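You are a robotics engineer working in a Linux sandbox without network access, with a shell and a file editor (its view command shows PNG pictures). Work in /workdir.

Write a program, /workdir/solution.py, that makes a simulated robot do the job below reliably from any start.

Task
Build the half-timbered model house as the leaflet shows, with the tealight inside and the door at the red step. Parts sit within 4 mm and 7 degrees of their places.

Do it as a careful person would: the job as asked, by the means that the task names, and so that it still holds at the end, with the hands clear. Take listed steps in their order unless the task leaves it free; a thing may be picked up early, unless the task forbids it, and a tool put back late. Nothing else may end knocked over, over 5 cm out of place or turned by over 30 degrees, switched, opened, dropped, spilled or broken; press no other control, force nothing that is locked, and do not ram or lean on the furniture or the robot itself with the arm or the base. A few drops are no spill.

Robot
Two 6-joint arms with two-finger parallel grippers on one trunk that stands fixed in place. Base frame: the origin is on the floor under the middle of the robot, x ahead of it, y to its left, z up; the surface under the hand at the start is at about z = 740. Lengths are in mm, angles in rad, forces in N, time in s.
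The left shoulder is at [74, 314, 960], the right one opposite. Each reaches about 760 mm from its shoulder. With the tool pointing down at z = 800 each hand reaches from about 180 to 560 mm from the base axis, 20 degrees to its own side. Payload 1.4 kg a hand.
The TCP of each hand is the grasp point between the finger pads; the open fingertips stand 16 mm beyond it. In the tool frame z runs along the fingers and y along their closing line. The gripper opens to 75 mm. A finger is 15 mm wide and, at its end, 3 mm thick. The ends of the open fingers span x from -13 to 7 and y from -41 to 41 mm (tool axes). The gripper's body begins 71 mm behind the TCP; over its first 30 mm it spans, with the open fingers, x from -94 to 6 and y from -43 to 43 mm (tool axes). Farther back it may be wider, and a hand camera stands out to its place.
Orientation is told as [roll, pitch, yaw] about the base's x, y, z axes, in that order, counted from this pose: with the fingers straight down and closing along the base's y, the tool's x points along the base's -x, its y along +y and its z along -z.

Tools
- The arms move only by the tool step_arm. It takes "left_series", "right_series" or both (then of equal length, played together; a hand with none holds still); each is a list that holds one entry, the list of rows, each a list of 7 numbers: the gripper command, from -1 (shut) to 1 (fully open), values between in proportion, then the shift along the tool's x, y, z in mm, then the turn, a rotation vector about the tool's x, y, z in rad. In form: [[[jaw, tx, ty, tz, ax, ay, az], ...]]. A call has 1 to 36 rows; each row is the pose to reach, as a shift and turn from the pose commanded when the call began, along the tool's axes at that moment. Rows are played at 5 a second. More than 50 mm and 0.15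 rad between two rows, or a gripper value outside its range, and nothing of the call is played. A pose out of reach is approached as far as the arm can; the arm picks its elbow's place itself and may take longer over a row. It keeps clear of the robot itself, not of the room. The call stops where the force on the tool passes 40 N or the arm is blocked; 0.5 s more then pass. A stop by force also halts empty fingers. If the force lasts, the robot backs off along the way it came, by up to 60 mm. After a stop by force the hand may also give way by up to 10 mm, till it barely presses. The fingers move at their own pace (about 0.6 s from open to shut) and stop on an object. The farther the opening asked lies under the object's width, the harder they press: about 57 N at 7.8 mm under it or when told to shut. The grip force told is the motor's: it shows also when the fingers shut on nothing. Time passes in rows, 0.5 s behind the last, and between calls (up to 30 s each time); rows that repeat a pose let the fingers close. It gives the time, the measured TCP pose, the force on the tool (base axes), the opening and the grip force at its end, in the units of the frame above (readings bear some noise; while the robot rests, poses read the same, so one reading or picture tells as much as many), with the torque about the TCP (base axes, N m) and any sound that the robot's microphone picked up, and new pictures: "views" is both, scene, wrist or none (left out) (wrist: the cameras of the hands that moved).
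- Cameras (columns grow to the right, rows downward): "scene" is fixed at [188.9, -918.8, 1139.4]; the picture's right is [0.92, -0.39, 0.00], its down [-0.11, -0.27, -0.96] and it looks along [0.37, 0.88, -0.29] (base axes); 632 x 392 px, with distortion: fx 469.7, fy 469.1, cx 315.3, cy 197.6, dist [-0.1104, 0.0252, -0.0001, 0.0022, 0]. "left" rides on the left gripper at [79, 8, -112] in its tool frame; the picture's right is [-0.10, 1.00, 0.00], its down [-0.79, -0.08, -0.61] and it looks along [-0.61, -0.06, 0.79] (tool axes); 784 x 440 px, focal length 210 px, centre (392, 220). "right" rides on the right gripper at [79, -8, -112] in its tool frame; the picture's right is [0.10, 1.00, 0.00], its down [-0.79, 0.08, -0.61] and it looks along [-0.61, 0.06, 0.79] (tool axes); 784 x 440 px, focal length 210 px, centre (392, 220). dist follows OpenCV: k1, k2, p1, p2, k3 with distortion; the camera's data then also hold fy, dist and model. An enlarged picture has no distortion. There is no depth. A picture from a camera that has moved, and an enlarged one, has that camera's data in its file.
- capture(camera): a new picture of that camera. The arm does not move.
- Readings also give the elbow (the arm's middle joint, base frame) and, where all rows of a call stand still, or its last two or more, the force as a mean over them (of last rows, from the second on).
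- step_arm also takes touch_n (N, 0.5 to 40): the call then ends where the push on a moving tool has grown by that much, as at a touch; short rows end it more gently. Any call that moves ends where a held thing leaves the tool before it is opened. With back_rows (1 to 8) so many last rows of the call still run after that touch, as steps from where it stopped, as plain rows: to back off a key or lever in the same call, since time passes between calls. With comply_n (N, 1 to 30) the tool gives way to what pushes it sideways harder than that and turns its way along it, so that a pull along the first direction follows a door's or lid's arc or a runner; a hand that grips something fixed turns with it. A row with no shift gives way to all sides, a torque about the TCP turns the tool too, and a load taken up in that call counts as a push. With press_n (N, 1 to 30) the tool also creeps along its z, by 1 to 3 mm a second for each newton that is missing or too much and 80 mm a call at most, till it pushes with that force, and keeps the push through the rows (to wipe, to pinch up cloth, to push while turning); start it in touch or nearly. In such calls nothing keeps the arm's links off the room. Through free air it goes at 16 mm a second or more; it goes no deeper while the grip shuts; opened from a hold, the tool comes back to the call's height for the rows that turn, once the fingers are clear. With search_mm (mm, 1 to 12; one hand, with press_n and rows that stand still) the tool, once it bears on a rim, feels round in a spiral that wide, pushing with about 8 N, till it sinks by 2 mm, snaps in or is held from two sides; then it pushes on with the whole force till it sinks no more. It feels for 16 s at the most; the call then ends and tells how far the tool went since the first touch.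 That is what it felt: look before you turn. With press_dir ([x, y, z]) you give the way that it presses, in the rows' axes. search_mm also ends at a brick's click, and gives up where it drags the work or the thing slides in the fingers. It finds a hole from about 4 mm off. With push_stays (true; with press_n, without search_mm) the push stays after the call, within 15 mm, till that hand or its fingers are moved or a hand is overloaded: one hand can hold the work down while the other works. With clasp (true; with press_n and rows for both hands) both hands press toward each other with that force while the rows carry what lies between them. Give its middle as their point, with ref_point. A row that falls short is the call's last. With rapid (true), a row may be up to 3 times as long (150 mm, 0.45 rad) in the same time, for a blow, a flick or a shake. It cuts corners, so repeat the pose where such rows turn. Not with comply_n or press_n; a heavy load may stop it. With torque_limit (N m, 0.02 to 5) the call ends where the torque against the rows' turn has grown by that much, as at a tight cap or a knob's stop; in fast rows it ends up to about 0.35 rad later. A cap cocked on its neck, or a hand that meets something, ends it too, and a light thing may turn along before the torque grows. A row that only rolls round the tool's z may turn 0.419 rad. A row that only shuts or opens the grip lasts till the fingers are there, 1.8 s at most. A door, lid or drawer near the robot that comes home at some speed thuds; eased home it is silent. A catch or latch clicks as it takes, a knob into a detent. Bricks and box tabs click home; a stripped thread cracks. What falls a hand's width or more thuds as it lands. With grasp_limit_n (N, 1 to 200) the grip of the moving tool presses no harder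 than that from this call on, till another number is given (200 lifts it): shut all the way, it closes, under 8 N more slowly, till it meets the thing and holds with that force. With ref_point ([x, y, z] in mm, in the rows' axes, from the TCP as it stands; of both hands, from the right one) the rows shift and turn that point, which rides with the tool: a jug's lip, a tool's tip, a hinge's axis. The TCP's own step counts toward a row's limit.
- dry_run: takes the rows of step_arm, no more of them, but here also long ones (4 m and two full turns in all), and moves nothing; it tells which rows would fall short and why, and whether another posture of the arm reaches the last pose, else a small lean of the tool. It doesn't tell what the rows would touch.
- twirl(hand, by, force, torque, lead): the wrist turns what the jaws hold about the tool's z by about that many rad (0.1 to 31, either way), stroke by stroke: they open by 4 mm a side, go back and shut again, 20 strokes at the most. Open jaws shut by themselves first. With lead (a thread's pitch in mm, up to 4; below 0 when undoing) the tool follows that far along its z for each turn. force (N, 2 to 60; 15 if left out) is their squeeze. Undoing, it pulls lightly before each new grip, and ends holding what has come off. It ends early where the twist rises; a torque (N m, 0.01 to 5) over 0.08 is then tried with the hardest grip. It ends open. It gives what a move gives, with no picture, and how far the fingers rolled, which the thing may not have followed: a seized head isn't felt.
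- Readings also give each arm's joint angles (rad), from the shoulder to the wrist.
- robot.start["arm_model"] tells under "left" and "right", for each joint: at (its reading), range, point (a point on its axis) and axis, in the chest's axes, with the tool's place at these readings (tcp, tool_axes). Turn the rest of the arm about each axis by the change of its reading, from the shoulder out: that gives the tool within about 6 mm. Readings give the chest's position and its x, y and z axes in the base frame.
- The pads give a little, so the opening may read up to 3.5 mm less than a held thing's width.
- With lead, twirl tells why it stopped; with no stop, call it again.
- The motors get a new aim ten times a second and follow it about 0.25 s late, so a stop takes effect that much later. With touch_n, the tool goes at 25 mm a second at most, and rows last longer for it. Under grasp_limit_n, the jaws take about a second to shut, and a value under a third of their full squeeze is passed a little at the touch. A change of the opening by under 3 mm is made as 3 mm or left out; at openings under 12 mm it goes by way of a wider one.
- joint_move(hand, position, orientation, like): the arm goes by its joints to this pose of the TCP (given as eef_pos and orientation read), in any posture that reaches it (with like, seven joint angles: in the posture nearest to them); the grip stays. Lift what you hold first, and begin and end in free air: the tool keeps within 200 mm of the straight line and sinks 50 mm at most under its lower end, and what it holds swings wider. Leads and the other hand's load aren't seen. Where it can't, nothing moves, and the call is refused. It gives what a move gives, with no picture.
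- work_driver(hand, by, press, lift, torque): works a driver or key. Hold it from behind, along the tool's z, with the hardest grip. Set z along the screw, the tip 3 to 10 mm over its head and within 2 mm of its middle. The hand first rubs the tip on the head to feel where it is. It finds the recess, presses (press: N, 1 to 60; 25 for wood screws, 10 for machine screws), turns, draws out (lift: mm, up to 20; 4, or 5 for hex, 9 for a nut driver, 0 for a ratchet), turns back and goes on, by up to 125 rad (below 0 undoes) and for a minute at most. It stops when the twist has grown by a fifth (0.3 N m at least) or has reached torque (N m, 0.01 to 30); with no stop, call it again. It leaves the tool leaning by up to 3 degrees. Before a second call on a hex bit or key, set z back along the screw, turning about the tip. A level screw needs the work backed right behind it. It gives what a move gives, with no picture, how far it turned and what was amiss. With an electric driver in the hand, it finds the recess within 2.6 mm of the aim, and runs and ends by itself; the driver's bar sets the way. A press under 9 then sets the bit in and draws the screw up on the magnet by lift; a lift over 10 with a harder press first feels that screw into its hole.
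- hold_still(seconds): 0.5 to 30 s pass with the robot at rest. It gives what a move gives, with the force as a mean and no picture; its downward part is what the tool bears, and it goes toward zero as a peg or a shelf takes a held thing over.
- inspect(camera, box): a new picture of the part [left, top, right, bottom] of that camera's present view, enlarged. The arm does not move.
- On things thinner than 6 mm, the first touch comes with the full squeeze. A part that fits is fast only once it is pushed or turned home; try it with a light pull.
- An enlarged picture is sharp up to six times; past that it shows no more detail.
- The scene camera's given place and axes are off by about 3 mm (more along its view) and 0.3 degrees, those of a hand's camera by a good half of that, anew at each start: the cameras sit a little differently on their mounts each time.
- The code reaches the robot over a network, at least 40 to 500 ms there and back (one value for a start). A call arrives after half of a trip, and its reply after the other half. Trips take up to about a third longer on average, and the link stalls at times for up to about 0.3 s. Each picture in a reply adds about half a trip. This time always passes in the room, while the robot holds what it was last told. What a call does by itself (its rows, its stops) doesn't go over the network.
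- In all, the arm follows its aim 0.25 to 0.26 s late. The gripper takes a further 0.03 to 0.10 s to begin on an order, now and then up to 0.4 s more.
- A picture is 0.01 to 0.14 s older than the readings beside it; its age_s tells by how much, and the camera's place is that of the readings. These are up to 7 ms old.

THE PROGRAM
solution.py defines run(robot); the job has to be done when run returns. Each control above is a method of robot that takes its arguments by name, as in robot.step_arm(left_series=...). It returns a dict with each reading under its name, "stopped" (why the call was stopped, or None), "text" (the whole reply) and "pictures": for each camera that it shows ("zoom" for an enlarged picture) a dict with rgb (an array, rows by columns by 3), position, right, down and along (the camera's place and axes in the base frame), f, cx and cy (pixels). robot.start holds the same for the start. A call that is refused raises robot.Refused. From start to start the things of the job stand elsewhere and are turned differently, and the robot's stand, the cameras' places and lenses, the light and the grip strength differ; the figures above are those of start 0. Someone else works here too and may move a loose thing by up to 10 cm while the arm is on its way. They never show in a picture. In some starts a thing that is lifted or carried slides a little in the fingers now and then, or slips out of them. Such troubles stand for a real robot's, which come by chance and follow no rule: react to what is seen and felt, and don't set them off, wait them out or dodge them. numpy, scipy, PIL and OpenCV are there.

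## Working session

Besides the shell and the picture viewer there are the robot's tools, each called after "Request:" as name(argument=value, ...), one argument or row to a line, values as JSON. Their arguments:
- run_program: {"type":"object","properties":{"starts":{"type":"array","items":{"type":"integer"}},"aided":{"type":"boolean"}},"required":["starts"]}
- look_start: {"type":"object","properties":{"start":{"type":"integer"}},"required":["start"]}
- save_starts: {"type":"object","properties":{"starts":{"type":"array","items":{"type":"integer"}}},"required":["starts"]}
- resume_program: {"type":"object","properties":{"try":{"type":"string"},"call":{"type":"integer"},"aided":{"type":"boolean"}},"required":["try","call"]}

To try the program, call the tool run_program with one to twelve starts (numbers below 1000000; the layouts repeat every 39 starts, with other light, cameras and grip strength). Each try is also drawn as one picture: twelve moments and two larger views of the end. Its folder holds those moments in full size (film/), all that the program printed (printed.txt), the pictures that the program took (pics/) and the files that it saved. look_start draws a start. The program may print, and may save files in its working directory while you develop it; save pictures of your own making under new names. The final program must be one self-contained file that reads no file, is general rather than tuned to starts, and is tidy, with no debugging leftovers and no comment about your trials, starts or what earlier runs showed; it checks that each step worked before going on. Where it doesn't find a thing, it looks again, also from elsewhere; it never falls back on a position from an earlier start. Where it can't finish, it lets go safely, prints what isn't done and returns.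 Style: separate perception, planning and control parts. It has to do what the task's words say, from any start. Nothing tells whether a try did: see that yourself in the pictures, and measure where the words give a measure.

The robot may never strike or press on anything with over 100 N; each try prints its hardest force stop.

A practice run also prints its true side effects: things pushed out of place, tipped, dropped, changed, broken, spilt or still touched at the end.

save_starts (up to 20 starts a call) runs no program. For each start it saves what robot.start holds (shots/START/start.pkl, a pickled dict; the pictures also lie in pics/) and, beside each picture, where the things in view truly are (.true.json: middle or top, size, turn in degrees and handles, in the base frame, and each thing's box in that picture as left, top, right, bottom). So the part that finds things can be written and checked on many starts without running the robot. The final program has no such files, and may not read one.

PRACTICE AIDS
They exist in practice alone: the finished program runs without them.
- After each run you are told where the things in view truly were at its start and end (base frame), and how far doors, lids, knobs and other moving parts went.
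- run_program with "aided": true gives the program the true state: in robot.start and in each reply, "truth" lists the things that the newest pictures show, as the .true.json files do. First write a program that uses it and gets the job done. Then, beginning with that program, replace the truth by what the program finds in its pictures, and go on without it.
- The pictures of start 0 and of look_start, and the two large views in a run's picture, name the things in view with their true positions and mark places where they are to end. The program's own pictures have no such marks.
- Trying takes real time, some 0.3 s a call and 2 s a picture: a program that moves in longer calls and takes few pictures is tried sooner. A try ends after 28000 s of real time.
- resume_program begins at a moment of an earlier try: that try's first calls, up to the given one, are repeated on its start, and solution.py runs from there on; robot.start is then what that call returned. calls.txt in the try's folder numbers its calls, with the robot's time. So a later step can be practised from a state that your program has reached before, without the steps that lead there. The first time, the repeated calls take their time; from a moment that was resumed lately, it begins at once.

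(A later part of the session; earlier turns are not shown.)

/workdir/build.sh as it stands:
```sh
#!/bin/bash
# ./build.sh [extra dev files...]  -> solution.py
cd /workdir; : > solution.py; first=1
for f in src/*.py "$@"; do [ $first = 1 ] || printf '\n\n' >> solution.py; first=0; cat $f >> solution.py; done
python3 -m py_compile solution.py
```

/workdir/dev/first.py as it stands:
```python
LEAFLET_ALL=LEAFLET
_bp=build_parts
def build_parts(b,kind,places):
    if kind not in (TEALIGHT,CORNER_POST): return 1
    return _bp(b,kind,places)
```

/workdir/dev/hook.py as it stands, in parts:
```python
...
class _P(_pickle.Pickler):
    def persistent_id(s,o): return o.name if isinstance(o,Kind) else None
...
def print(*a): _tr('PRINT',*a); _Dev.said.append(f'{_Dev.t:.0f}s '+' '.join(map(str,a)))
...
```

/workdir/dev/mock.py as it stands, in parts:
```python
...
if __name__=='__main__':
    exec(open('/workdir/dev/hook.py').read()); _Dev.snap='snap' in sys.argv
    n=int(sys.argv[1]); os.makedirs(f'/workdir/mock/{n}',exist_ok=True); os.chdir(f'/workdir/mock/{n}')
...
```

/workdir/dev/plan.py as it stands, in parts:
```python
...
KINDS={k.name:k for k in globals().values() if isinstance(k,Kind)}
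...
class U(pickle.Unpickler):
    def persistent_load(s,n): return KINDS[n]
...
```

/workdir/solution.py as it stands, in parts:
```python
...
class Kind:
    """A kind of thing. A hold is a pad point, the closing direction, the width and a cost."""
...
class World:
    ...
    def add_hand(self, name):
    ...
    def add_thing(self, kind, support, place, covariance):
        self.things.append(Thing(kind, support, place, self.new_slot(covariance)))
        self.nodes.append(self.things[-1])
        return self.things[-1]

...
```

```bash
cd /workdir && cat src/70_skills.py src/80_job.py; cat dev/plan.py dev/new.py
```

```text
# ======================================================================
# Control: taking a part, setting it into its place, and checking both
# ======================================================================

SURVEY_POSES = [(-3 * DEG, 270, 1015), (25 * DEG, 370, 1105)]  # lean, reach and height of the tools
LOOSE_KINDS = (PLINTH, PANEL_RACK, POST_RACK, FRAME, ROOF, ROOF, GABLE, GABLE, RIDGE, CHIMNEY, TEALIGHT)
UNSEEN = pose((0, 0, -5000))
IN_RACK = spread(0.4, 0.4, 0.2, 1 * DEG, 1 * DEG, 2 * DEG)
SEATED = spread(0.4, 0.4, 0.15, 0.3 * DEG, 0.3 * DEG, 1.5 * DEG)
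GENTLE_GRIP, FULL_GRIP = 15, 200


def sliding(thing, shift, turn):
    """The doubt that comes of sliding over the table, in the thing's axes."""
    axes = adjoint(pose(rotation=thing.pose[:3, :3].T))
    return axes @ spread(shift, shift, 0, 0, 0, turn) @ axes.T


def between_pads(thing, shift, turn, across=0.0, tilt=0.0):
    """The doubt that comes of sliding between the fingers, in the thing's axes."""
    axes = adjoint(inverse(thing.place) @ pose((0, 0, PAD)))
    return axes @ spread(shift, across, shift, tilt, turn, tilt) @ axes.T


def corners_of(thing):
    return apply(thing.pose, thing.kind.hull.corners)


def base_of(thing):
    """The thing that stands on the table, with this one on it."""
    return thing if thing.support is None else base_of(thing.support)


def misplacement(thing, goal):
    """How far the middle of a thing lies from that of its goal, and how far it is turned."""
    middle = pose(thing.kind.shape.middle)
    distance, angle = min((gap(thing.pose @ middle, each.pose @ middle) for each in goal.variants(thing.kind)),
                          key=lambda each: each[1])
    if thing.kind is TEALIGHT:
        angle = np.arccos(min(1.0, thing.pose[:3, 2] @ goal.pose[:3, 2]))
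    return distance, angle


class Builder:
    def __init__(self, robot):
        self.world = world = World()
        self.sight = Sight(world)
        self.arms = {hand: Arm(robot, world, hand) for hand in map(world.add_hand, ("left", "right"))}
        self.cameras = {hand: Camera(robot, world, hand) for hand in world.hands}
        self.planner = self.plinth = self.working = None
        for kind in LOOSE_KINDS:
            thing = world.add_thing(kind, None, UNSEEN, ON_TABLE)
            for racked, place in RACKED.get(kind, ()):
                world.add_thing(racked, thing, place, IN_RACK)
        self.plinth = world.things[0]

    # ---- looking ----

    def survey(self):
        """Finds the kit on the table."""
        views = []
        for lean, reach, height in SURVEY_POSES:
            for hand, arm in self.arms.items():
                tool = pose(arm_base(hand.side) * [1, 1, 0] + (reach, 0, height), rot_y(-lean) @ FINGERS_DOWN)
                arm.travel([hand.joints, joints_for(tool, hand.side)])
                views.append(self.cameras[hand].wide_view())
        for thing in self.world.things:
            if thing.support is None:
                self.sight.find(views, thing)
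        self.planner = Planner(self.world, Ground(self.sight, views))
        self.planner.waiting = {hand: hand.joints for hand in self.world.hands}

    def other(self, hand):
        return self.world.hands[1 - self.world.hands.index(hand)]

    def locate(self, hand, thing):
        """Measures a thing that the hand is about to work on; searches around it where it has gone."""
        base = base_of(thing)
        points = corners_of(thing) if base is thing else np.vstack([corners_of(thing), corners_of(base)])
        view = self.cameras[hand].view_of(points, 20)
        before = thing.pose
        if not self.sight.follow(view, base, sliding(base, 10, 7 * DEG)):
            self.search(base, [self.cameras[hand].wide_view()])
            raise Trouble(f"the {base.kind.name} wasn't in its place")
        if base is not thing and not self.sight.refine(view, thing):
            raise Trouble(f"the {thing.kind.name} isn't in its place")
        if gap(before, thing.pose)[0] > 12 or gap(before, thing.pose)[1] > 10 * DEG:
            raise Trouble(f"the {base.kind.name} has been moved")

    def search(self, thing, views):
        """Looks for a thing near where it was, and then from elsewhere."""
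        was = thing.pose[:3, 3]
        if self.sight.find(views, thing, lambda spots: np.linalg.norm(spots - was[:2], axis=1) < 150):
            return True
        return False

    def sight_work(self, hand, thing, goal, close):
        """Measures a held part against the place where it goes, with both cameras."""
        foot = thing.kind.hull.corners[thing.kind.hull.corners[:, 2] < 20]
        points = np.vstack([apply(thing.pose, foot if close else thing.kind.hull.corners),
                            apply(goal.pose @ pose((0, 0, goal.depth)), foot)])
        if goal.support is not None and not close:
            points = np.vstack([points, corners_of(goal.support)])
        found = []
        for each in (hand, self.other(hand)):
            if each is not hand and goal.support is not self.plinth:
                break
            view = self.cameras[each].view_of(points if each is hand else np.vstack([points, corners_of(self.plinth)]),
                                              35 if close and each is hand else 10)
            if goal.support is not None:
                if self.sight.follow(view, goal.support, sliding(goal.support, 8, 5 * DEG)) is False and each is hand:
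                    raise Trouble(f"the {goal.support.kind.name} isn't in its place")
            found.append(self.sight.follow(view, thing, between_pads(thing, 4, 8 * DEG)))
        if not any(found):
            raise Trouble(f"the {thing.kind.name} doesn't show in the hand")

    # ---- moving ----

    def held(self, hand):
        return next(iter(self.world.riders(hand)), None)

    def go_to(self, hand, joints, opening=None):
        movers = hand_bodies(hand.opening) + ([] if opening is None else hand_bodies(opening)[:2])
        movers += [(thing.kind.hull, thing.place) for thing in self.world.riders(hand)]
        room = self.planner.room(hand, other_joints=self.other(hand).joints)
        corners, _ = room.route(hand.joints, joints, cover_of(movers))
        self.arms[hand].travel(corners, opening)

    def make_way(self, hand):
        """Sends the other hand to wait and watch."""
        other = self.other(hand)
        if np.abs(other.joints - self.planner.waiting[other]).max() > 0.1:
            self.go_to(other, self.planner.waiting[other], FULL_OPENING)
        self.working = hand

    def choose_waiting(self, house):
        for hand in self.world.hands:
            joints = waiting_joints(self.planner.room(hand), house)
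            self.planner.waiting[hand] = self.planner.waiting[hand] if joints is None else joints

    def reach_for(self, hand, thing, station, approach):
        """Brings the open fingers around a thing."""
        arm = self.arms[hand]
        self.make_way(hand)
        self.go_to(hand, joints_for(shifted(thing.pose @ station, approach.corners[-1]), hand.side), approach.opening)
        self.locate(hand, thing)
        above = shifted(thing.pose @ station, approach.corners[-1])
        arm.glide(above, shifted(thing.pose @ station, unit(approach.corners[-1]) * 6))
        self.locate(hand, thing)
        arm.settle(thing.pose @ station, within=2.0, tries=2)

    def slide(self, plan):
        """Draws the plinth to its site."""
        hand, arm, plinth = plan.hand, self.arms[plan.hand], self.plinth
        self.reach_for(hand, plinth, plan.station, plan.approach)
        down = arm.yielding(-3 * UP)
        arm.press([shifted(plinth.pose @ plan.station, -UP)] * 4, -3 * UP, np.zeros(3))
        arm.set_jaw(0, grasp_limit_n=FULL_GRIP)
        gripped = abs(hand.opening - RING_WIDTH) < 5
        if gripped:
            self.world.hand_over(plinth, hand)
            rows = paced(arm.rows_for(plan.path @ inverse(plinth.place)), hand.side, 0.3)
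            arm.play(against_friction(hand.read_joints, rows) + down / 2)
            self.world.hand_over(plinth, None)
            place = flat_pose(*plinth.pose[:2, 3], TABLE_Z, yaw_of(plinth.pose))
            self.world.reset(plinth, None, place, sliding(plinth, 4, 4 * DEG) + spread(0, 0, 0.3, 0.1 * DEG, 0.1 * DEG, 0))
        arm.relax()
        arm.set_jaw(plan.approach.opening)
        arm.glide(shifted(hand.pose, 45 * UP))
        self.locate(hand, plinth)

    def take(self, thing, taking):
        """Grips a part and lifts it into free air."""
        hand, arm = taking.hand, self.arms[taking.hand]
        self.reach_for(hand, thing, taking.station, taking.approach)
        arm.set_jaw(0, grasp_limit_n=GENTLE_GRIP if thing.kind is TEALIGHT else FULL_GRIP)
        if not taking.width - 5.5 < hand.opening < taking.width + 3:
            arm.set_jaw(taking.approach.opening)
            arm.glide(shifted(hand.pose, taking.approach.corners[-1]))
            self.world.loosen(base_of(thing), sliding(base_of(thing), 4, 4 * DEG))
            raise Trouble(f"the fingers missed the {thing.kind.name}")
        if thing.support is not None:
            self.world.loosen(thing.support, sliding(thing.support, 1.0, 0.5 * DEG))
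        self.world.hand_over(thing, hand)
        self.centre_in_hand(thing, taking)
        arm.glide(*(shifted(hand.pose, corner) for corner in taking.lift.corners))
        self.check_grip(hand, taking.width)

    def centre_in_hand(self, thing, taking):
        """The closing fingers have centred the part and set it square between them."""
        slack = gap(taking.grip, taking.station)[1] > 1e-3
        if slack:
            thing.place = inverse(taking.grip) @ taking.station @ thing.place
        self.world.loosen(thing, between_pads(thing, 2.5 if slack else 0.7, (4 if slack else 1) * DEG, 5, 5 * DEG))
        information = np.linalg.inv(between_pads(thing, 300, 3, 0.3, 0.5 * DEG))
        self.world.absorb(thing, taking.hand, inverse(taking.grip), information)

    def check_grip(self, hand, width):
        if hand.opening < width - 5.5 or hand.opening < 1.0:
            raise Trouble("the part has left the fingers")

    def set_down(self, thing, setting, width):
        """Carries a held part to its goal and lets it go there."""
        hand, goal, arm = setting.hand, setting.goal, self.arms[setting.hand]
        self.go_to(hand, joints_for(shifted(goal.pose @ inverse(thing.place), setting.entry.corners[-1]), hand.side))
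        self.check_grip(hand, width)
        self.sight_work(hand, thing, goal, False)
        if not self.insert(hand, thing, goal, setting.entry):
            raise Trouble(f"the {thing.kind.name} doesn't go into its place")
        arm.relax()
        arm.set_jaw(setting.retreat.opening)
        self.world.hand_over(thing, goal.support)
        arm.glide(shifted(hand.pose, setting.retreat.corners[-1]))
        self.confirm(hand, thing, goal)

    def insert(self, hand, thing, goal, entry):
        """Lowers a held part into its seat, feeling for the way in; tells whether it is home."""
        arm, foot = self.arms[hand], (0, 0, thing.kind.hull.low[2])

        def tool_at(height, aside=(0, 0)):
            return goal.pose @ pose((*aside, height)) @ inverse(thing.place)

        def height():
            return (inverse(goal.pose) @ thing.pose)[2, 3]

        def push(low, force, count, radius=0.0):
            heights = np.interp(np.arange(count), [-1, 0.7 * count], [height(), low])
            angles = np.arange(count) * 0.8
            circling = radius * np.sin(np.linspace(0, np.pi, count))[:, None] * np.c_[np.cos(angles), np.sin(angles)]
            arm.press([tool_at(*each) for each in zip(heights, circling)], -force * goal.pose[:3, 2], apply(thing.place, foot))
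            self.world.loosen(thing, between_pads(thing, 0.3, 0.4 * DEG))
            if goal.support is not None:
                self.world.loosen(goal.support, sliding(goal.support, 0.3, 0.15 * DEG))

        if goal.depth > 50:
            arm.settle(shifted(tool_at(0), entry.corners[-1]), apply(thing.place, foot), 1.5)
        for attempt in range(5):
            arm.settle(tool_at(goal.depth + 2 * ENTRY_GAP), apply(thing.place, foot), 2.0, tries=1)
            if goal.support is None:
                push(0, 1.5, 6)
                return True
            self.sight_work(hand, thing, goal, True)
            arm.settle(tool_at(goal.depth + ENTRY_GAP), apply(thing.place, foot), 1.0)
            entered = max(goal.depth - 3.8, 1.5)
            push(goal.depth - 3, 2.0, 8)
            for radius in (1.5, 3.0):
                if height() > entered:
                    push(goal.depth - 3, 2.0, 20, radius)
            while height() <= entered:
                before = height()
                push(max(before - 22, 0), 2.0 if before > 22 else 5.0, 8)
                if height() < 1.5 or height() > before - 1:
                    break
            if height() < 3:
                return True
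        return False

    def confirm(self, hand, thing, goal):
        """Looks whether a part that was let go stands at its goal."""
        self.world.loosen(thing, spread([1.0] * 3, [1.5 * DEG] * 3))
        if goal.support is None:
            place = flat_pose(*thing.pose[:2, 3], goal.pose[2, 3], yaw_of(thing.pose))
            self.world.reset(thing, None, place, sliding(thing, 2, 2 * DEG) + spread(0, 0, 0.3, 0.1 * DEG, 0.1 * DEG, 0))
            return
        found = []
        for each in (hand, self.other(hand)) if goal.final else (hand,):
            view = self.cameras[each].view_of(np.vstack([corners_of(thing), corners_of(goal.support)]))
            self.sight.follow(view, goal.support, sliding(goal.support, 8, 5 * DEG))
            found.append(self.sight.follow(view, thing, spread([3] * 3, [5 * DEG] * 3)))
        distance, angle = misplacement(thing, goal)
        if not any(found) or distance > 2.8 or angle > 6 * DEG:
            raise Trouble(f"the {thing.kind.name} stands {distance:.1f} mm and {angle / DEG:.0f} degrees off")
        self.world.absorb(thing, goal.support, goal.place, np.linalg.inv(SEATED))
        thing.built = goal.final
# ======================================================================
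# The job
# ======================================================================


def build_parts(builder, kind, places):
    """Builds in all parts of one kind; gives the number that are left."""
    goals = [Goal(builder.plinth, place, kind.depth, True) for place in places]
    for _ in range(2 * len(goals) + 3):
        if not goals:
            break
        things = [thing for thing in builder.world.things if thing.kind is kind and not thing.built]
        thing, goal, transfer = builder.planner.next_transfer(things, goals)
        if transfer is None:
            break
        try:
            builder.take(thing, transfer.taking)
            builder.set_down(thing, transfer.setting, transfer.taking.width)
        except Trouble as trouble:
            print(trouble)
            if builder.held(transfer.taking.hand):
                break
        if thing.built:
            goals.remove(goal)
    return len(goals)


def run(robot):
    cv2.setNumThreads(1)
    builder = Builder(robot)
    builder.survey()
    for _ in range(3):
        plan = plan_slide(builder.planner, builder.plinth, LEAFLET)
        builder.choose_waiting(builder.plinth.pose if plan is None else plan.path[-1])
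        try:
            if plan is not None:
                builder.slide(plan)
            break
        except Trouble as trouble:
            print(trouble)
    for step in LEAFLET:
        for kind in dict.fromkeys(kind for kind, _ in step):
            if build_parts(builder, kind, [place for each, place in step if each is kind]):
                print(f"Not done: the {kind.name}, and all that follows it.")
                return
exec(open('/workdir/dev/surv.py').read().split("if __name__")[0])
KINDS={k.name:k for k in globals().values() if isinstance(k,Kind)}
class P(pickle.Pickler):
    def persistent_id(s,o): return o.name if isinstance(o,Kind) else None
class U(pickle.Unpickler):
    def persistent_load(s,n): return KINDS[n]
def world(s):
    f=f'/workdir/cache/w{s}.pkl'
    if not os.path.exists(f):
        W,V=load(s); S,out=survey(W,V); G=Ground(S,V); G.outlooks=None; P(open(f,'wb')).dump((W,G))
    return U(open(f,'rb')).load()
def lean(T): return np.arccos(-T[2,2])/DEG
def dry(s,verbose=True):
    W,G=world(s); PL=Planner(W,G); plinth=W.things[0]; t0=time.time()
    for h in W.hands: PL.waiting[h]=np.array([-.8,0,1.4,1.4,1.57,0])
    sl=plan_slide(PL,plinth,LEAFLET); p0=plinth.pose
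    if sl: plinth.place=sl.path[-1]
    f=lambda p:'(%d,%d,%d)'%(p[0,3],p[1,3],yaw_of(p)/DEG)
    txt=f'{s}: {f(p0)}->{f(plinth.pose)} {time.time()-t0:.1f}s |'; 
    for h in W.hands:
        q=waiting_joints(PL.room(h),plinth.pose); PL.waiting[h]=q; W.take_readings(h,q,75)
        if verbose: print(q,h.pose[:3,3],h.camera.pose[:3,3])
    bad=0
    for step in LEAFLET:
        for kind in dict.fromkeys(k for k,_ in step):
            goals=[Goal(plinth,pl,kind.depth,True) for k,pl in step if k is kind]
            for tries in range(3*len(goals)):
                things=[t for t in W.things if t.kind is kind and not t.built]
                if not things or not goals: break
                t1=time.time(); thing,goal,tr=PL.next_transfer(things,goals)
                if tr is None:
                    txt+=f' **{kind.name} {[f(t.pose) for t in things]}**'; bad+=1
                    for t,g in zip(things,goals): t.support,t.place,t.built=plinth,g.place,True
                    break
                tk,st=tr.taking,tr.setting; h=tk.hand
                a=joints_for(shifted(thing.pose@tk.station,tk.approach.corners[-1]),h.side)
                r1,d1=PL.room(h).route(h.joints,a,cover_of(hand_bodies(tk.approach.opening)))
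                b=joints_for(shifted(thing.pose@tk.station,tk.lift.corners[-1]),h.side); c=joints_for(shifted(st.goal.pose@tk.grip,st.entry.corners[-1]),h.side)
                r2,d2=PL.room(h,[thing]).route(b,c,cover_of(hand_bodies(tk.width)+[(kind.hull,inverse(tk.grip))]))
                slack=gap(tk.grip,tk.station)[1]/DEG
                if verbose: print(f'{kind.name:14s}{h.name:6s}{f(thing.pose):18s}-> {f(st.goal.pose):18s} cost {tk.cost:.1f}+{st.cost:.1f} lean {lean(thing.pose@tk.station):.0f}/{lean(st.goal.pose@tk.grip):.0f} slack {slack:.0f} routes {len(r1)},{len(r2)} dip {d1:.0f},{d2:.0f} {time.time()-t1:.1f}s', '' if st.goal.final else 'REST')
                txt+=f" {kind.name[:2]}{'' if st.goal.final else '>'}{h.name[0].upper()}{tr.cost:.0f}"+(f'~{slack:.0f}' if slack>1 else '')+(f'!{max(d1,d2):.0f}' if max(d1,d2)>3 else '')
                thing.support,thing.place=st.goal.support,st.goal.place
                W.take_readings(h,joints_for(shifted(st.goal.pose@tk.grip,st.retreat.corners[-1]),h.side),75)
                if st.goal.final: thing.built=True; goals.remove(goal)
    print(txt,f'{time.time()-t0:.0f}s',flush=True)
if __name__=='__main__':
    for s in sys.argv[1:]: dry(int(s),len(sys.argv)==2)
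import os; os.environ['OPENBLAS_NUM_THREADS']='1'
import sys,pickle,glob,time,json
import numpy as np; np.set_printoptions(suppress=True,linewidth=180,precision=2)
for f in sorted(glob.glob('/workdir/src/*.py')): exec(compile(open(f).read(),f,'exec'))
def show(pic,sc=1):
    im=cv2.resize(pic.rgb[...,::-1],None,fx=sc,fy=sc,interpolation=cv2.INTER_CUBIC); return (255*(im/255.)**0.7).astype(np.uint8)
def draw(im,e,sc=1):
    if e is None: return im
    for p,k in zip(e.pixels,getattr(e,'match',np.ones(len(e.pixels)))):
        cv2.circle(im,tuple(int(v) for v in np.rint(((p+.5)*sc-.5)*8)),5,(0,255,0) if k>.5 else (255,0,255),-1,cv2.LINE_AA,3)
    return im
def tile(ims,cols,out='v/m.png',sc=1):
    h=max(i.shape[0] for i in ims); w=max(i.shape[1] for i in ims)
    M=np.zeros((-(-len(ims)//cols)*h,cols*w,3),np.uint8)
    for k,i in enumerate(ims): M[k//cols*h:k//cols*h+i.shape[0],k%cols*w:k%cols*w+i.shape[1]]=i
    cv2.imwrite('/workdir/'+out,M if sc==1 else cv2.resize(M,None,fx=sc,fy=sc,interpolation=cv2.INTER_AREA))
cv2.setNumThreads(1)
```

```bash
cd /workdir && python3 - <<'E'
s=open('dev/hook.py').read()
s=s.replace("def persistent_id(s,o): return o.name if isinstance(o,Kind) else None","def persistent_id(s,o): return o.name if isinstance(o,Kind) else '#'+o.__name__ if isinstance(o,type) and o.__module__==Kind.__module__ else None")
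open('dev/hook.py','w').write(s)
s=open('dev/plan.py').read()
s=s.replace("def persistent_load(s,n): return KINDS[n]","def persistent_load(s,n): return globals()[n[1:]] if n[0]=='#' else KINDS[n]")
open('dev/plan.py','w').write(s)
E
cat dev/mock.py; ./build.sh dev/hook.py dev/first.py; python3 - <<'E'
import runpy,io,pickle
g=runpy.run_path('/workdir/solution.py')
W=g['World'](); h=W.add_hand('left'); W.add_thing(g['PLINTH'],None,g['UNSEEN'],g['ON_TABLE'])
b=io.BytesIO(); g['_P'](b).dump(W); print(len(b.getvalue()))
E
```

```text
"""kinematic stand-in for the robot: python3 dev/mock.py LAYOUT [event=callno ...]"""
import os; os.environ['OPENBLAS_NUM_THREADS']='1'
exec(open('/workdir/dev/plan.py').read().split("def lean")[0])
class Mock:
    class Refused(Exception): pass
    def __init__(s,n,events={}):
        W,G=world(n); s.rng=np.random.default_rng(n); s.t=0; s.events=events; s.grabs=0
        s.things=W.things; s.plinth=W.things[0]
        for t in s.things:
            if t.support is None: t.place=flat_pose(*t.pose[:2,3],TABLE_Z+t.kind.stand,yaw_of(t.pose))
        s.h={h.name:h for h in W.hands}; s.mount={}; s.cmd={}; s.held={}
        for h in W.hands:
            h.errors[-6:]=0; s.mount[h.name]=h.camera.place@twist_pose(s.rng.normal(size=6)*[1,1,1,.002,.002,.002]); h.read_joints=np.array([-.5,.1,1.6,1.4,1.57,-.5]); h.update(); s.cmd[h.name]=forward(h.read_joints,h.side); h.opening=75.
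        s.start=s.reply(); s.start['pictures']={n:s.render(n,[0,0,784,440]) for n in s.h}
    def reply(s,stopped=None):
        r=dict(stopped=stopped,text='',time_s=s.t)
        for n,h in s.h.items():
            T=forward(h.read_joints,h.side); r[n+'_eef_pos']=T[:3,3].tolist(); r[n+'_orientation']=Rotation.from_matrix(T[:3,:3]@FINGERS_DOWN).as_euler('xyz').tolist(); r[n+'_width']=round(h.opening,1); r[n+'_force']=[0,0,0]
        return r
    def render(s,n,box):
        h=s.h[n]; z=784/(box[2]-box[0]); f=210*z; c=(np.array([392,220])-box[:2])*z; cam=h.camera.pose; back=inverse(cam); K=2
        im=np.full((440*K,784*K,3),140,np.uint8); D=np.zeros((440*K,784*K),np.float32)
        bodies=[(t.kind.shape,t.pose) for t in s.things]+[(sh,o.pose@p) for o in s.h.values() for sh,p in hand_bodies(o.opening) if sh is not CAMERA_MOUNT or o is not h]+[(TOP,np.eye(4))]
        for sh,p in bodies:
            T=back@p
            for so in sh.solids:
                P=apply(T,so.corners)
                for face,pl in zip(so.faces,so.planes):
                    nrm=T[:3,:3]@pl[:3]; d=nrm@P[face[0]]
                    if d>=0: continue
                    Q=P[face]
                    if Q[:,2].max()<5: continue
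                    if Q[:,2].min()<5:
                        R=[]
                        for a,b in zip(Q,np.roll(Q,-1,0)):
                            if a[2]>=5: R.append(a)
                            if (a[2]>=5)!=(b[2]>=5): R.append(a+(b-a)*(5-a[2])/(b[2]-a[2]))
                        Q=np.array(R)
                    u=(f*Q[:,:2]/Q[:,2:]+c)*K-.5; lo=np.maximum(np.floor(u.min(0)),0).astype(int); hi=np.minimum(np.ceil(u.max(0))+1,(784*K,440*K)).astype(int)
                    if (hi<=lo).any(): continue
                    X=np.arange(lo[0],hi[0],dtype=np.float32)[None]; Y=np.arange(lo[1],hi[1],dtype=np.float32)[:,None]
                    e=np.roll(u,-1,0)-u; sg=np.sign((u[:,0]*e[:,1]-u[:,1]*e[:,0]).sum()); m=True
                    for a,b in zip(u.astype(np.float32),(e*sg).astype(np.float32)): m=m&(b[0]*(Y-a[1])>=b[1]*(X-a[0]))
                    w=np.float32(nrm/d); inv=(w[0]*((X+.5)/K-np.float32(c[0]))/f+w[2])+w[1]*((Y+.5)/K-np.float32(c[1]))/f
                    Dv=D[lo[1]:hi[1],lo[0]:hi[0]]; m&=inv>Dv; Dv[m]=inv[m]
                    im[lo[1]:hi[1],lo[0]:hi[0]][m]=np.array(list(COLOURS.values())[so.colour])*(.78+.25*(p[:3,:3]@pl[:3])@[.4,.25,.88])
        told=forward(h.read_joints,h.side)@s.mount[n]
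        return dict(rgb=cv2.resize(im,(784,440),interpolation=cv2.INTER_AREA),f=f,cx=c[0],cy=c[1],position=told[:3,3],right=told[:3,0],down=told[:3,1],along=told[:3,2])
    def inspect(s,camera,box): s.t+=.4; return dict(pictures=dict(zoom=s.render(camera,np.array(box,float))),text='',stopped=None)
    def joint_move(s,hand,position,orientation):
        s.cmd[hand]=pose(position,Rotation.from_euler('xyz',orientation).as_matrix()@FINGERS_DOWN); s.t+=1; return s.reply()
    def seats(s,t):
        out=[(s.plinth,pl@tu) for st in LEAFLET for k,pl in st if k is t.kind for tu in k.turns]
        return out+[(r,pl@pose(rotation=rot_z(a*np.pi/2))) for r in s.things for k,pl in RACKED.get(r.kind,()) if k.depth==t.kind.depth for a in range(4)]
    def let_go(s,n,rest=None):
        t=s.held.pop(n); T=t.pose
        for sup,pl in s.seats(t) if rest is None else ():
            d,a=gap(T,sup.pose@pl)
            if d<9 and a<20*DEG: t.support,t.place=sup,pl; return
        t.support,t.place=None,flat_pose(*T[:2,3],0,yaw_of(T))@(pose((0,0,TABLE_Z+t.kind.stand)) if rest is None else rest)
    def step_arm(s,**k):
        n='left' if 'left_series' in k else 'right'; h=s.h[n]; rows=np.array(k[n+'_series'][0]); assert len(rows)<=36; last=c0=s.cmd[n]
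        for r in rows:
            T=c0@twist_pose(r[1:]); d,a=gap(last,T); assert d<=50 and a<=.15 and abs(r[0])<=1,(d,a,r); last=T
        s.cmd[n]=T; h.read_joints=joints_for(T,h.side)+s.rng.normal(size=6)*.0007; h.update(); s.t+=.8+.2*len(rows); want=(rows[-1,0]+1)*37.5
        if n in s.held:
            t=s.held[n]; s.moves+=1
            if want>h.opening: s.let_go(n); h.opening=want
            else:
                ev=s.events.get(f'g{s.grabs}m{s.moves}')
                if ev=='slide': t.place=pose((0,0,PAD))@twist_pose(np.array([2,0,3,0,.12,0]))@pose((0,0,-PAD))@t.place
                if ev=='drop':
                    R=[r for r in rests_of(t.kind)] if 'rests_of' in globals() else [None]
                    s.let_go(n,R[s.rng.integers(len(R))]); t.place=shifted(t.place,(0,-170*np.sign(t.place[1,3]-50) if np.hypot(*(t.pose-s.plinth.pose)[:2,3])<170 else 0,0)); h.opening=0; return s.reply('the held thing left the tool')
                low=max([-(inverse(sup.pose@pl)@t.pose)[2,3] for sup,pl in s.seats(t) if gap(t.pose,sup.pose@pl)[0]<40 and gap(t.pose,sup.pose@pl)[1]<.4]+[TABLE_Z+t.kind.stand-t.pose[2,3] if t.kind.stand!=10 else 0])
                if low>0:
                    nr=t.pose[:3,2]; Jn=tool_jacobian(h.joints,h.side).T@np.r_[nr,np.cross(t.pose[:3,3]-h.pose[:3,3],nr)]; h.read_joints=h.read_joints+Jn/STIFFNESS*low/(Jn@(Jn/STIFFNESS)); h.update()
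        elif want<1 and h.opening>1:
            h.opening=0; best=None
            for t in s.things:
                T=inverse(h.pose)@t.pose
                if np.linalg.norm(T[:3,3])>130: continue
                for pt,ang,w,_ in t.kind.holds or ([((0,0,BOARD_Z+9),None,RING_WIDTH,0)] if t is s.plinth else []):
                    d=apply(T,pt)-(0,0,PAD); ax=np.array([0,1.,0]) if ang is None else T[:3,:3]@(ang if np.ndim(ang) else [np.cos(ang),np.sin(ang),0])
                    c=np.linalg.norm(d)+8*(1-abs(ax[1]))
                    if c<12 and (best is None or c<best[0]): best=c,t,T,d,ax*np.sign(ax[1]),w
            if best:
                c,t,T,d,ax,w=best; cr=np.cross(ax,[0,1,0]); t.support=h; t.place=shifted(turned_about(T,d+(0,0,PAD),rot_exp(unit(cr)*np.arcsin(np.linalg.norm(cr)))),(0,-d[1],0)); s.held[n]=t; h.opening=w-1.5; s.grabs+=1; s.moves=0
                ev=s.events.get(f'g{s.grabs}')
                if ev: o=s.things[int(ev)]; o.place=shifted(turned_about(o.place,o.place[:3,3],rot_z(.3)),(-30,45,0))
        else: h.opening=want
        return s.reply()
TOP=Shape([block(150,990,-620,730,700,740,TABLE)])
if __name__=='__main__':
    exec(open('/workdir/dev/hook.py').read()); _Dev.snap='snap' in sys.argv
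    n=int(sys.argv[1]); os.makedirs(f'/workdir/mock/{n}',exist_ok=True); os.chdir(f'/workdir/mock/{n}')
    m=Mock(n,dict(a.split('=') for a in sys.argv[2:] if '=' in a)); run(m)
    _bi.print('truly on plinth:',sum(t.support is m.plinth for t in m.things))
5462
```

Request:
run_program(
  starts=[12,13,14,15],
  aided=true,
)

```text
start 12: the program ran to its end; ended at 323 s after 165 calls; force stops 0; side effects: none; picture: runs/013_start12/film.png
truly, at the start (base frame, mm): house plinth middle [345.0, 2.0, 754.0], turned -108.0 degrees; electric tealight middle [554.0, 79.0, 756.0], turned 176.0 degrees; corner post middle [337.0, 471.0, 803.0], turned -2.0 degrees; corner post middle [389.0, 469.0, 803.0], turned -92.0 degrees; corner post middle [441.0, 467.0, 803.0], turned -2.0 degrees; corner post middle [335.0, 420.0, 803.0], turned -92.0 degrees; wall post middle [387.0, 417.0, 797.0], turned -2.0 degrees; wall post middle [439.0, 415.0, 797.0], turned -92.0 degrees; door panel middle [406.0, 311.0, 783.0], turned -93.0 degrees; window panel middle [400.0, 203.0, 783.0], turned -93.0 degrees; plaster panel middle [452.0, 308.0, 783.0], turned -93.0 degrees; plaster panel middle [446.0, 200.0, 783.0], turned -93.0 degrees; brick panel middle [498.0, 306.0, 783.0], turned -93.0 degrees; brick panel middle [492.0, 198.0, 783.0], turned -93.0 degrees; timber frame middle [443.0, -264.0, 747.0], turned -1.0 degrees; house gable middle [359.0, -422.0, 777.0], turned 97.0 degrees
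truly, at the end (base frame, mm): house plinth middle [338.0, 14.0, 754.0], turned -151.0 degrees; electric tealight middle [338.0, 15.0, 780.0], turned -129.0 degrees; corner post middle [337.0, 471.0, 803.0], turned -2.0 degrees; corner post middle [389.0, 482.0, 804.0], turned -92.0 degrees; corner post middle [250.0, 18.0, 810.0], turned -61.0 degrees; corner post middle [293.0, -61.0, 810.0], turned 29.0 degrees; wall post middle [387.0, 417.0, 797.0], turned -2.0 degrees; wall post middle [439.0, 415.0, 797.0], turned -92.0 degrees; door panel middle [406.0, 311.0, 783.0], turned -93.0 degrees; window panel middle [400.0, 203.0, 783.0], turned -93.0 degrees; plaster panel middle [452.0, 308.0, 783.0], turned -93.0 degrees; plaster panel middle [446.0, 200.0, 783.0], turned -93.0 degrees; brick panel middle [498.0, 306.0, 783.0], turned -93.0 degrees; brick panel middle [492.0, 198.0, 783.0], turned -93.0 degrees; timber frame middle [443.0, -264.0, 747.0], turned -1.0 degrees; house gable middle [359.0, -422.0, 777.0], turned 97.0 degrees
built 2 t 323 pics 56 cpu 31 nth wasn't in its place | 111s the plinth has been moved | 156s the tealight stands 5.3 mm and 0 degrees off | 252s the corner post stands 9.8 mm and 1 degrees off | 305s the corner post isn't in its place | 308s the corner post isn't in its place | 310s the corner post isn't in its place | 312s the corner post isn't in its place | 314s the corner post isn't in its place | 316s the corner post isn't in its place | 318s the corner post isn't in its place | 321s the corner post isn't in its place | 323s the corner post isn't in its place | 323s Not done: the corner post, and all that follows it.

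start 13: the program ran to its end; ended at 267 s after 162 calls; force stops 0; side effects: none; picture: runs/013_start13/film.png
truly, at the start (base frame, mm): house plinth middle [353.0, 4.0, 754.0], turned -161.0 degrees; electric tealight middle [590.0, 133.0, 756.0], turned -118.0 degrees; corner post middle [371.0, 490.0, 803.0], turned 14.0 degrees; corner post middle [422.0, 503.0, 803.0], turned -76.0 degrees; corner post middle [472.0, 516.0, 803.0], turned 14.0 degrees; corner post middle [384.0, 440.0, 803.0], turned -76.0 degrees; wall post middle [434.0, 452.0, 797.0], turned 14.0 degrees; wall post middle [485.0, 465.0, 797.0], turned -76.0 degrees; door panel middle [427.0, 306.0, 783.0], turned -93.0 degrees; window panel middle [421.0, 198.0, 783.0], turned -93.0 degrees; plaster panel middle [473.0, 304.0, 783.0], turned -93.0 degrees; plaster panel middle [467.0, 196.0, 783.0], turned -93.0 degrees; brick panel middle [518.0, 302.0, 783.0], turned -93.0 degrees; brick panel middle [513.0, 194.0, 783.0], turned -93.0 degrees; timber frame middle [407.0, -226.0, 747.0], turned 168.0 degrees; house gable middle [664.0, -317.0, 777.0], turned -165.0 degrees
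truly, at the end (base frame, mm): house plinth middle [353.0, 4.0, 754.0], turned -161.0 degrees; electric tealight middle [353.0, 5.0, 780.0], turned -17.0 degrees; corner post middle [297.0, -63.0, 810.0], turned 21.0 degrees; corner post middle [438.0, -14.0, 810.0], turned 109.0 degrees; corner post middle [408.0, 71.0, 810.0], turned -161.0 degrees; corner post middle [267.0, 22.0, 810.0], turned -71.0 degrees; wall post middle [433.0, 452.0, 797.0], turned 15.0 degrees; wall post middle [484.0, 465.0, 797.0], turned -75.0 degrees; door panel middle [427.0, 306.0, 783.0], turned -93.0 degrees; window panel middle [421.0, 198.0, 783.0], turned -93.0 degrees; plaster panel middle [473.0, 304.0, 783.0], turned -93.0 degrees; plaster panel middle [467.0, 196.0, 783.0], turned -93.0 degrees; brick panel middle [518.0, 302.0, 783.0], turned -93.0 degrees; brick panel middle [513.0, 194.0, 783.0], turned -93.0 degrees; timber frame middle [407.0, -226.0, 747.0], turned 168.0 degrees; house gable middle [664.0, -317.0, 777.0], turned -165.0 degrees
built 3 t 267 pics 55 cpu 35 76s the tealight stands 7.4 mm and 2 degrees off | 183s the corner post stands 10.7 mm and 2 degrees off | 267s the corner post stands 12.4 mm and 12 degrees off | 267s Not done: the corner post, and all that follows it.

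start 14: the program ran to its end; ended at 264 s after 140 calls; force stops 0; side effects: none; picture: runs/013_start14/film.png
truly, at the start (base frame, mm): house plinth middle [478.0, -26.0, 754.0], turned -94.0 degrees; electric tealight middle [618.0, 56.0, 756.0], turned -164.0 degrees; corner post middle [316.0, 426.0, 803.0], turned 18.0 degrees; corner post middle [365.0, 442.0, 803.0], turned -72.0 degrees; corner post middle [415.0, 459.0, 803.0], turned 18.0 degrees; corner post middle [332.0, 377.0, 803.0], turned -72.0 degrees; wall post middle [382.0, 393.0, 797.0], turned 18.0 degrees; wall post middle [431.0, 410.0, 797.0], turned -72.0 degrees; door panel middle [457.0, 265.0, 783.0], turned -91.0 degrees; window panel middle [455.0, 157.0, 783.0], turned -91.0 degrees; plaster panel middle [503.0, 264.0, 783.0], turned -91.0 degrees; plaster panel middle [501.0, 156.0, 783.0], turned -91.0 degrees; brick panel middle [549.0, 263.0, 783.0], turned -91.0 degrees; brick panel middle [547.0, 155.0, 783.0], turned -91.0 degrees; timber frame middle [289.0, -180.0, 747.0], turned -89.0 degrees; house gable middle [396.0, -410.0, 777.0], turned 121.0 degrees
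truly, at the end (base frame, mm): house plinth middle [478.0, -26.0, 754.0], turned -94.0 degrees; electric tealight middle [478.0, -26.0, 780.0], turned 176.0 degrees; corner post middle [428.0, -98.0, 810.0], turned -3.0 degrees; corner post middle [527.0, 46.0, 810.0], turned 177.0 degrees; corner post middle [437.0, 52.0, 810.0], turned -93.0 degrees; corner post middle [332.0, 377.0, 803.0], turned -71.0 degrees; wall post middle [381.0, 393.0, 797.0], turned 19.0 degrees; wall post middle [431.0, 410.0, 797.0], turned -71.0 degrees; door panel middle [457.0, 265.0, 783.0], turned -91.0 degrees; window panel middle [455.0, 157.0, 783.0], turned -91.0 degrees; plaster panel middle [503.0, 264.0, 783.0], turned -91.0 degrees; plaster panel middle [501.0, 156.0, 783.0], turned -91.0 degrees; brick panel middle [549.0, 263.0, 783.0], turned -91.0 degrees; brick panel middle [547.0, 155.0, 783.0], turned -91.0 degrees; timber frame middle [289.0, -180.0, 747.0], turned -89.0 degrees; house gable middle [396.0, -410.0, 777.0], turned 121.0 degrees
built 2 t 263 pics 46 cpu 30 105s the corner post stands 4.1 mm and 1 degrees off | 151s the corner post stands 4.8 mm and 1 degrees off | 263s the corner post stands 6.6 mm and 1 degrees off | 263s Not done: the corner post, and all that follows it.

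start 15: the program ran to its end; ended at 294 s after 172 calls; force stops 0; side effects: none; picture: runs/013_start15/film.png
truly, at the start (base frame, mm): house plinth middle [467.0, 19.0, 754.0], turned -91.0 degrees; electric tealight middle [608.0, 62.0, 756.0], turned 80.0 degrees; corner post middle [363.0, 478.0, 803.0], turned 7.0 degrees; corner post middle [414.0, 484.0, 803.0], turned -83.0 degrees; corner post middle [466.0, 490.0, 803.0], turned 7.0 degrees; corner post middle [369.0, 426.0, 803.0], turned -83.0 degrees; wall post middle [421.0, 433.0, 797.0], turned 7.0 degrees; wall post middle [472.0, 439.0, 797.0], turned -83.0 degrees; door panel middle [453.0, 302.0, 783.0], turned -88.0 degrees; window panel middle [456.0, 194.0, 783.0], turned -88.0 degrees; plaster panel middle [499.0, 303.0, 783.0], turned -88.0 degrees; plaster panel middle [502.0, 195.0, 783.0], turned -88.0 degrees; brick panel middle [545.0, 304.0, 783.0], turned -88.0 degrees; brick panel middle [548.0, 196.0, 783.0], turned -88.0 degrees; timber frame middle [412.0, -228.0, 747.0], turned 150.0 degrees; house gable middle [483.0, -388.0, 777.0], turned -104.0 degrees
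truly, at the end (base frame, mm): house plinth middle [454.0, 14.0, 754.0], turned -87.0 degrees; electric tealight middle [455.0, 14.0, 780.0], turned 64.0 degrees; corner post middle [405.0, 86.0, 810.0], turned -87.0 degrees; corner post middle [504.0, -58.0, 810.0], turned 93.0 degrees; corner post middle [414.0, -63.0, 810.0], turned 3.0 degrees; corner post middle [495.0, 91.0, 810.0], turned -177.0 degrees; wall post middle [420.0, 433.0, 797.0], turned 7.0 degrees; wall post middle [472.0, 439.0, 797.0], turned -83.0 degrees; door panel middle [453.0, 302.0, 783.0], turned -88.0 degrees; window panel middle [456.0, 194.0, 783.0], turned -88.0 degrees; plaster panel middle [499.0, 303.0, 783.0], turned -88.0 degrees; plaster panel middle [502.0, 195.0, 783.0], turned -88.0 degrees; brick panel middle [545.0, 304.0, 783.0], turned -88.0 degrees; brick panel middle [548.0, 196.0, 783.0], turned -88.0 degrees; timber frame middle [412.0, -228.0, 747.0], turned 150.0 degrees; house gable middle [483.0, -388.0, 777.0], turned -104.0 degrees
built 5 t 293 pics 53 cpu 32 43s the plinth has been moved | 60s the plinth has been moved | 77s the plinth has been moved | 293s Not done: the wall post, and all that follows it.
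```

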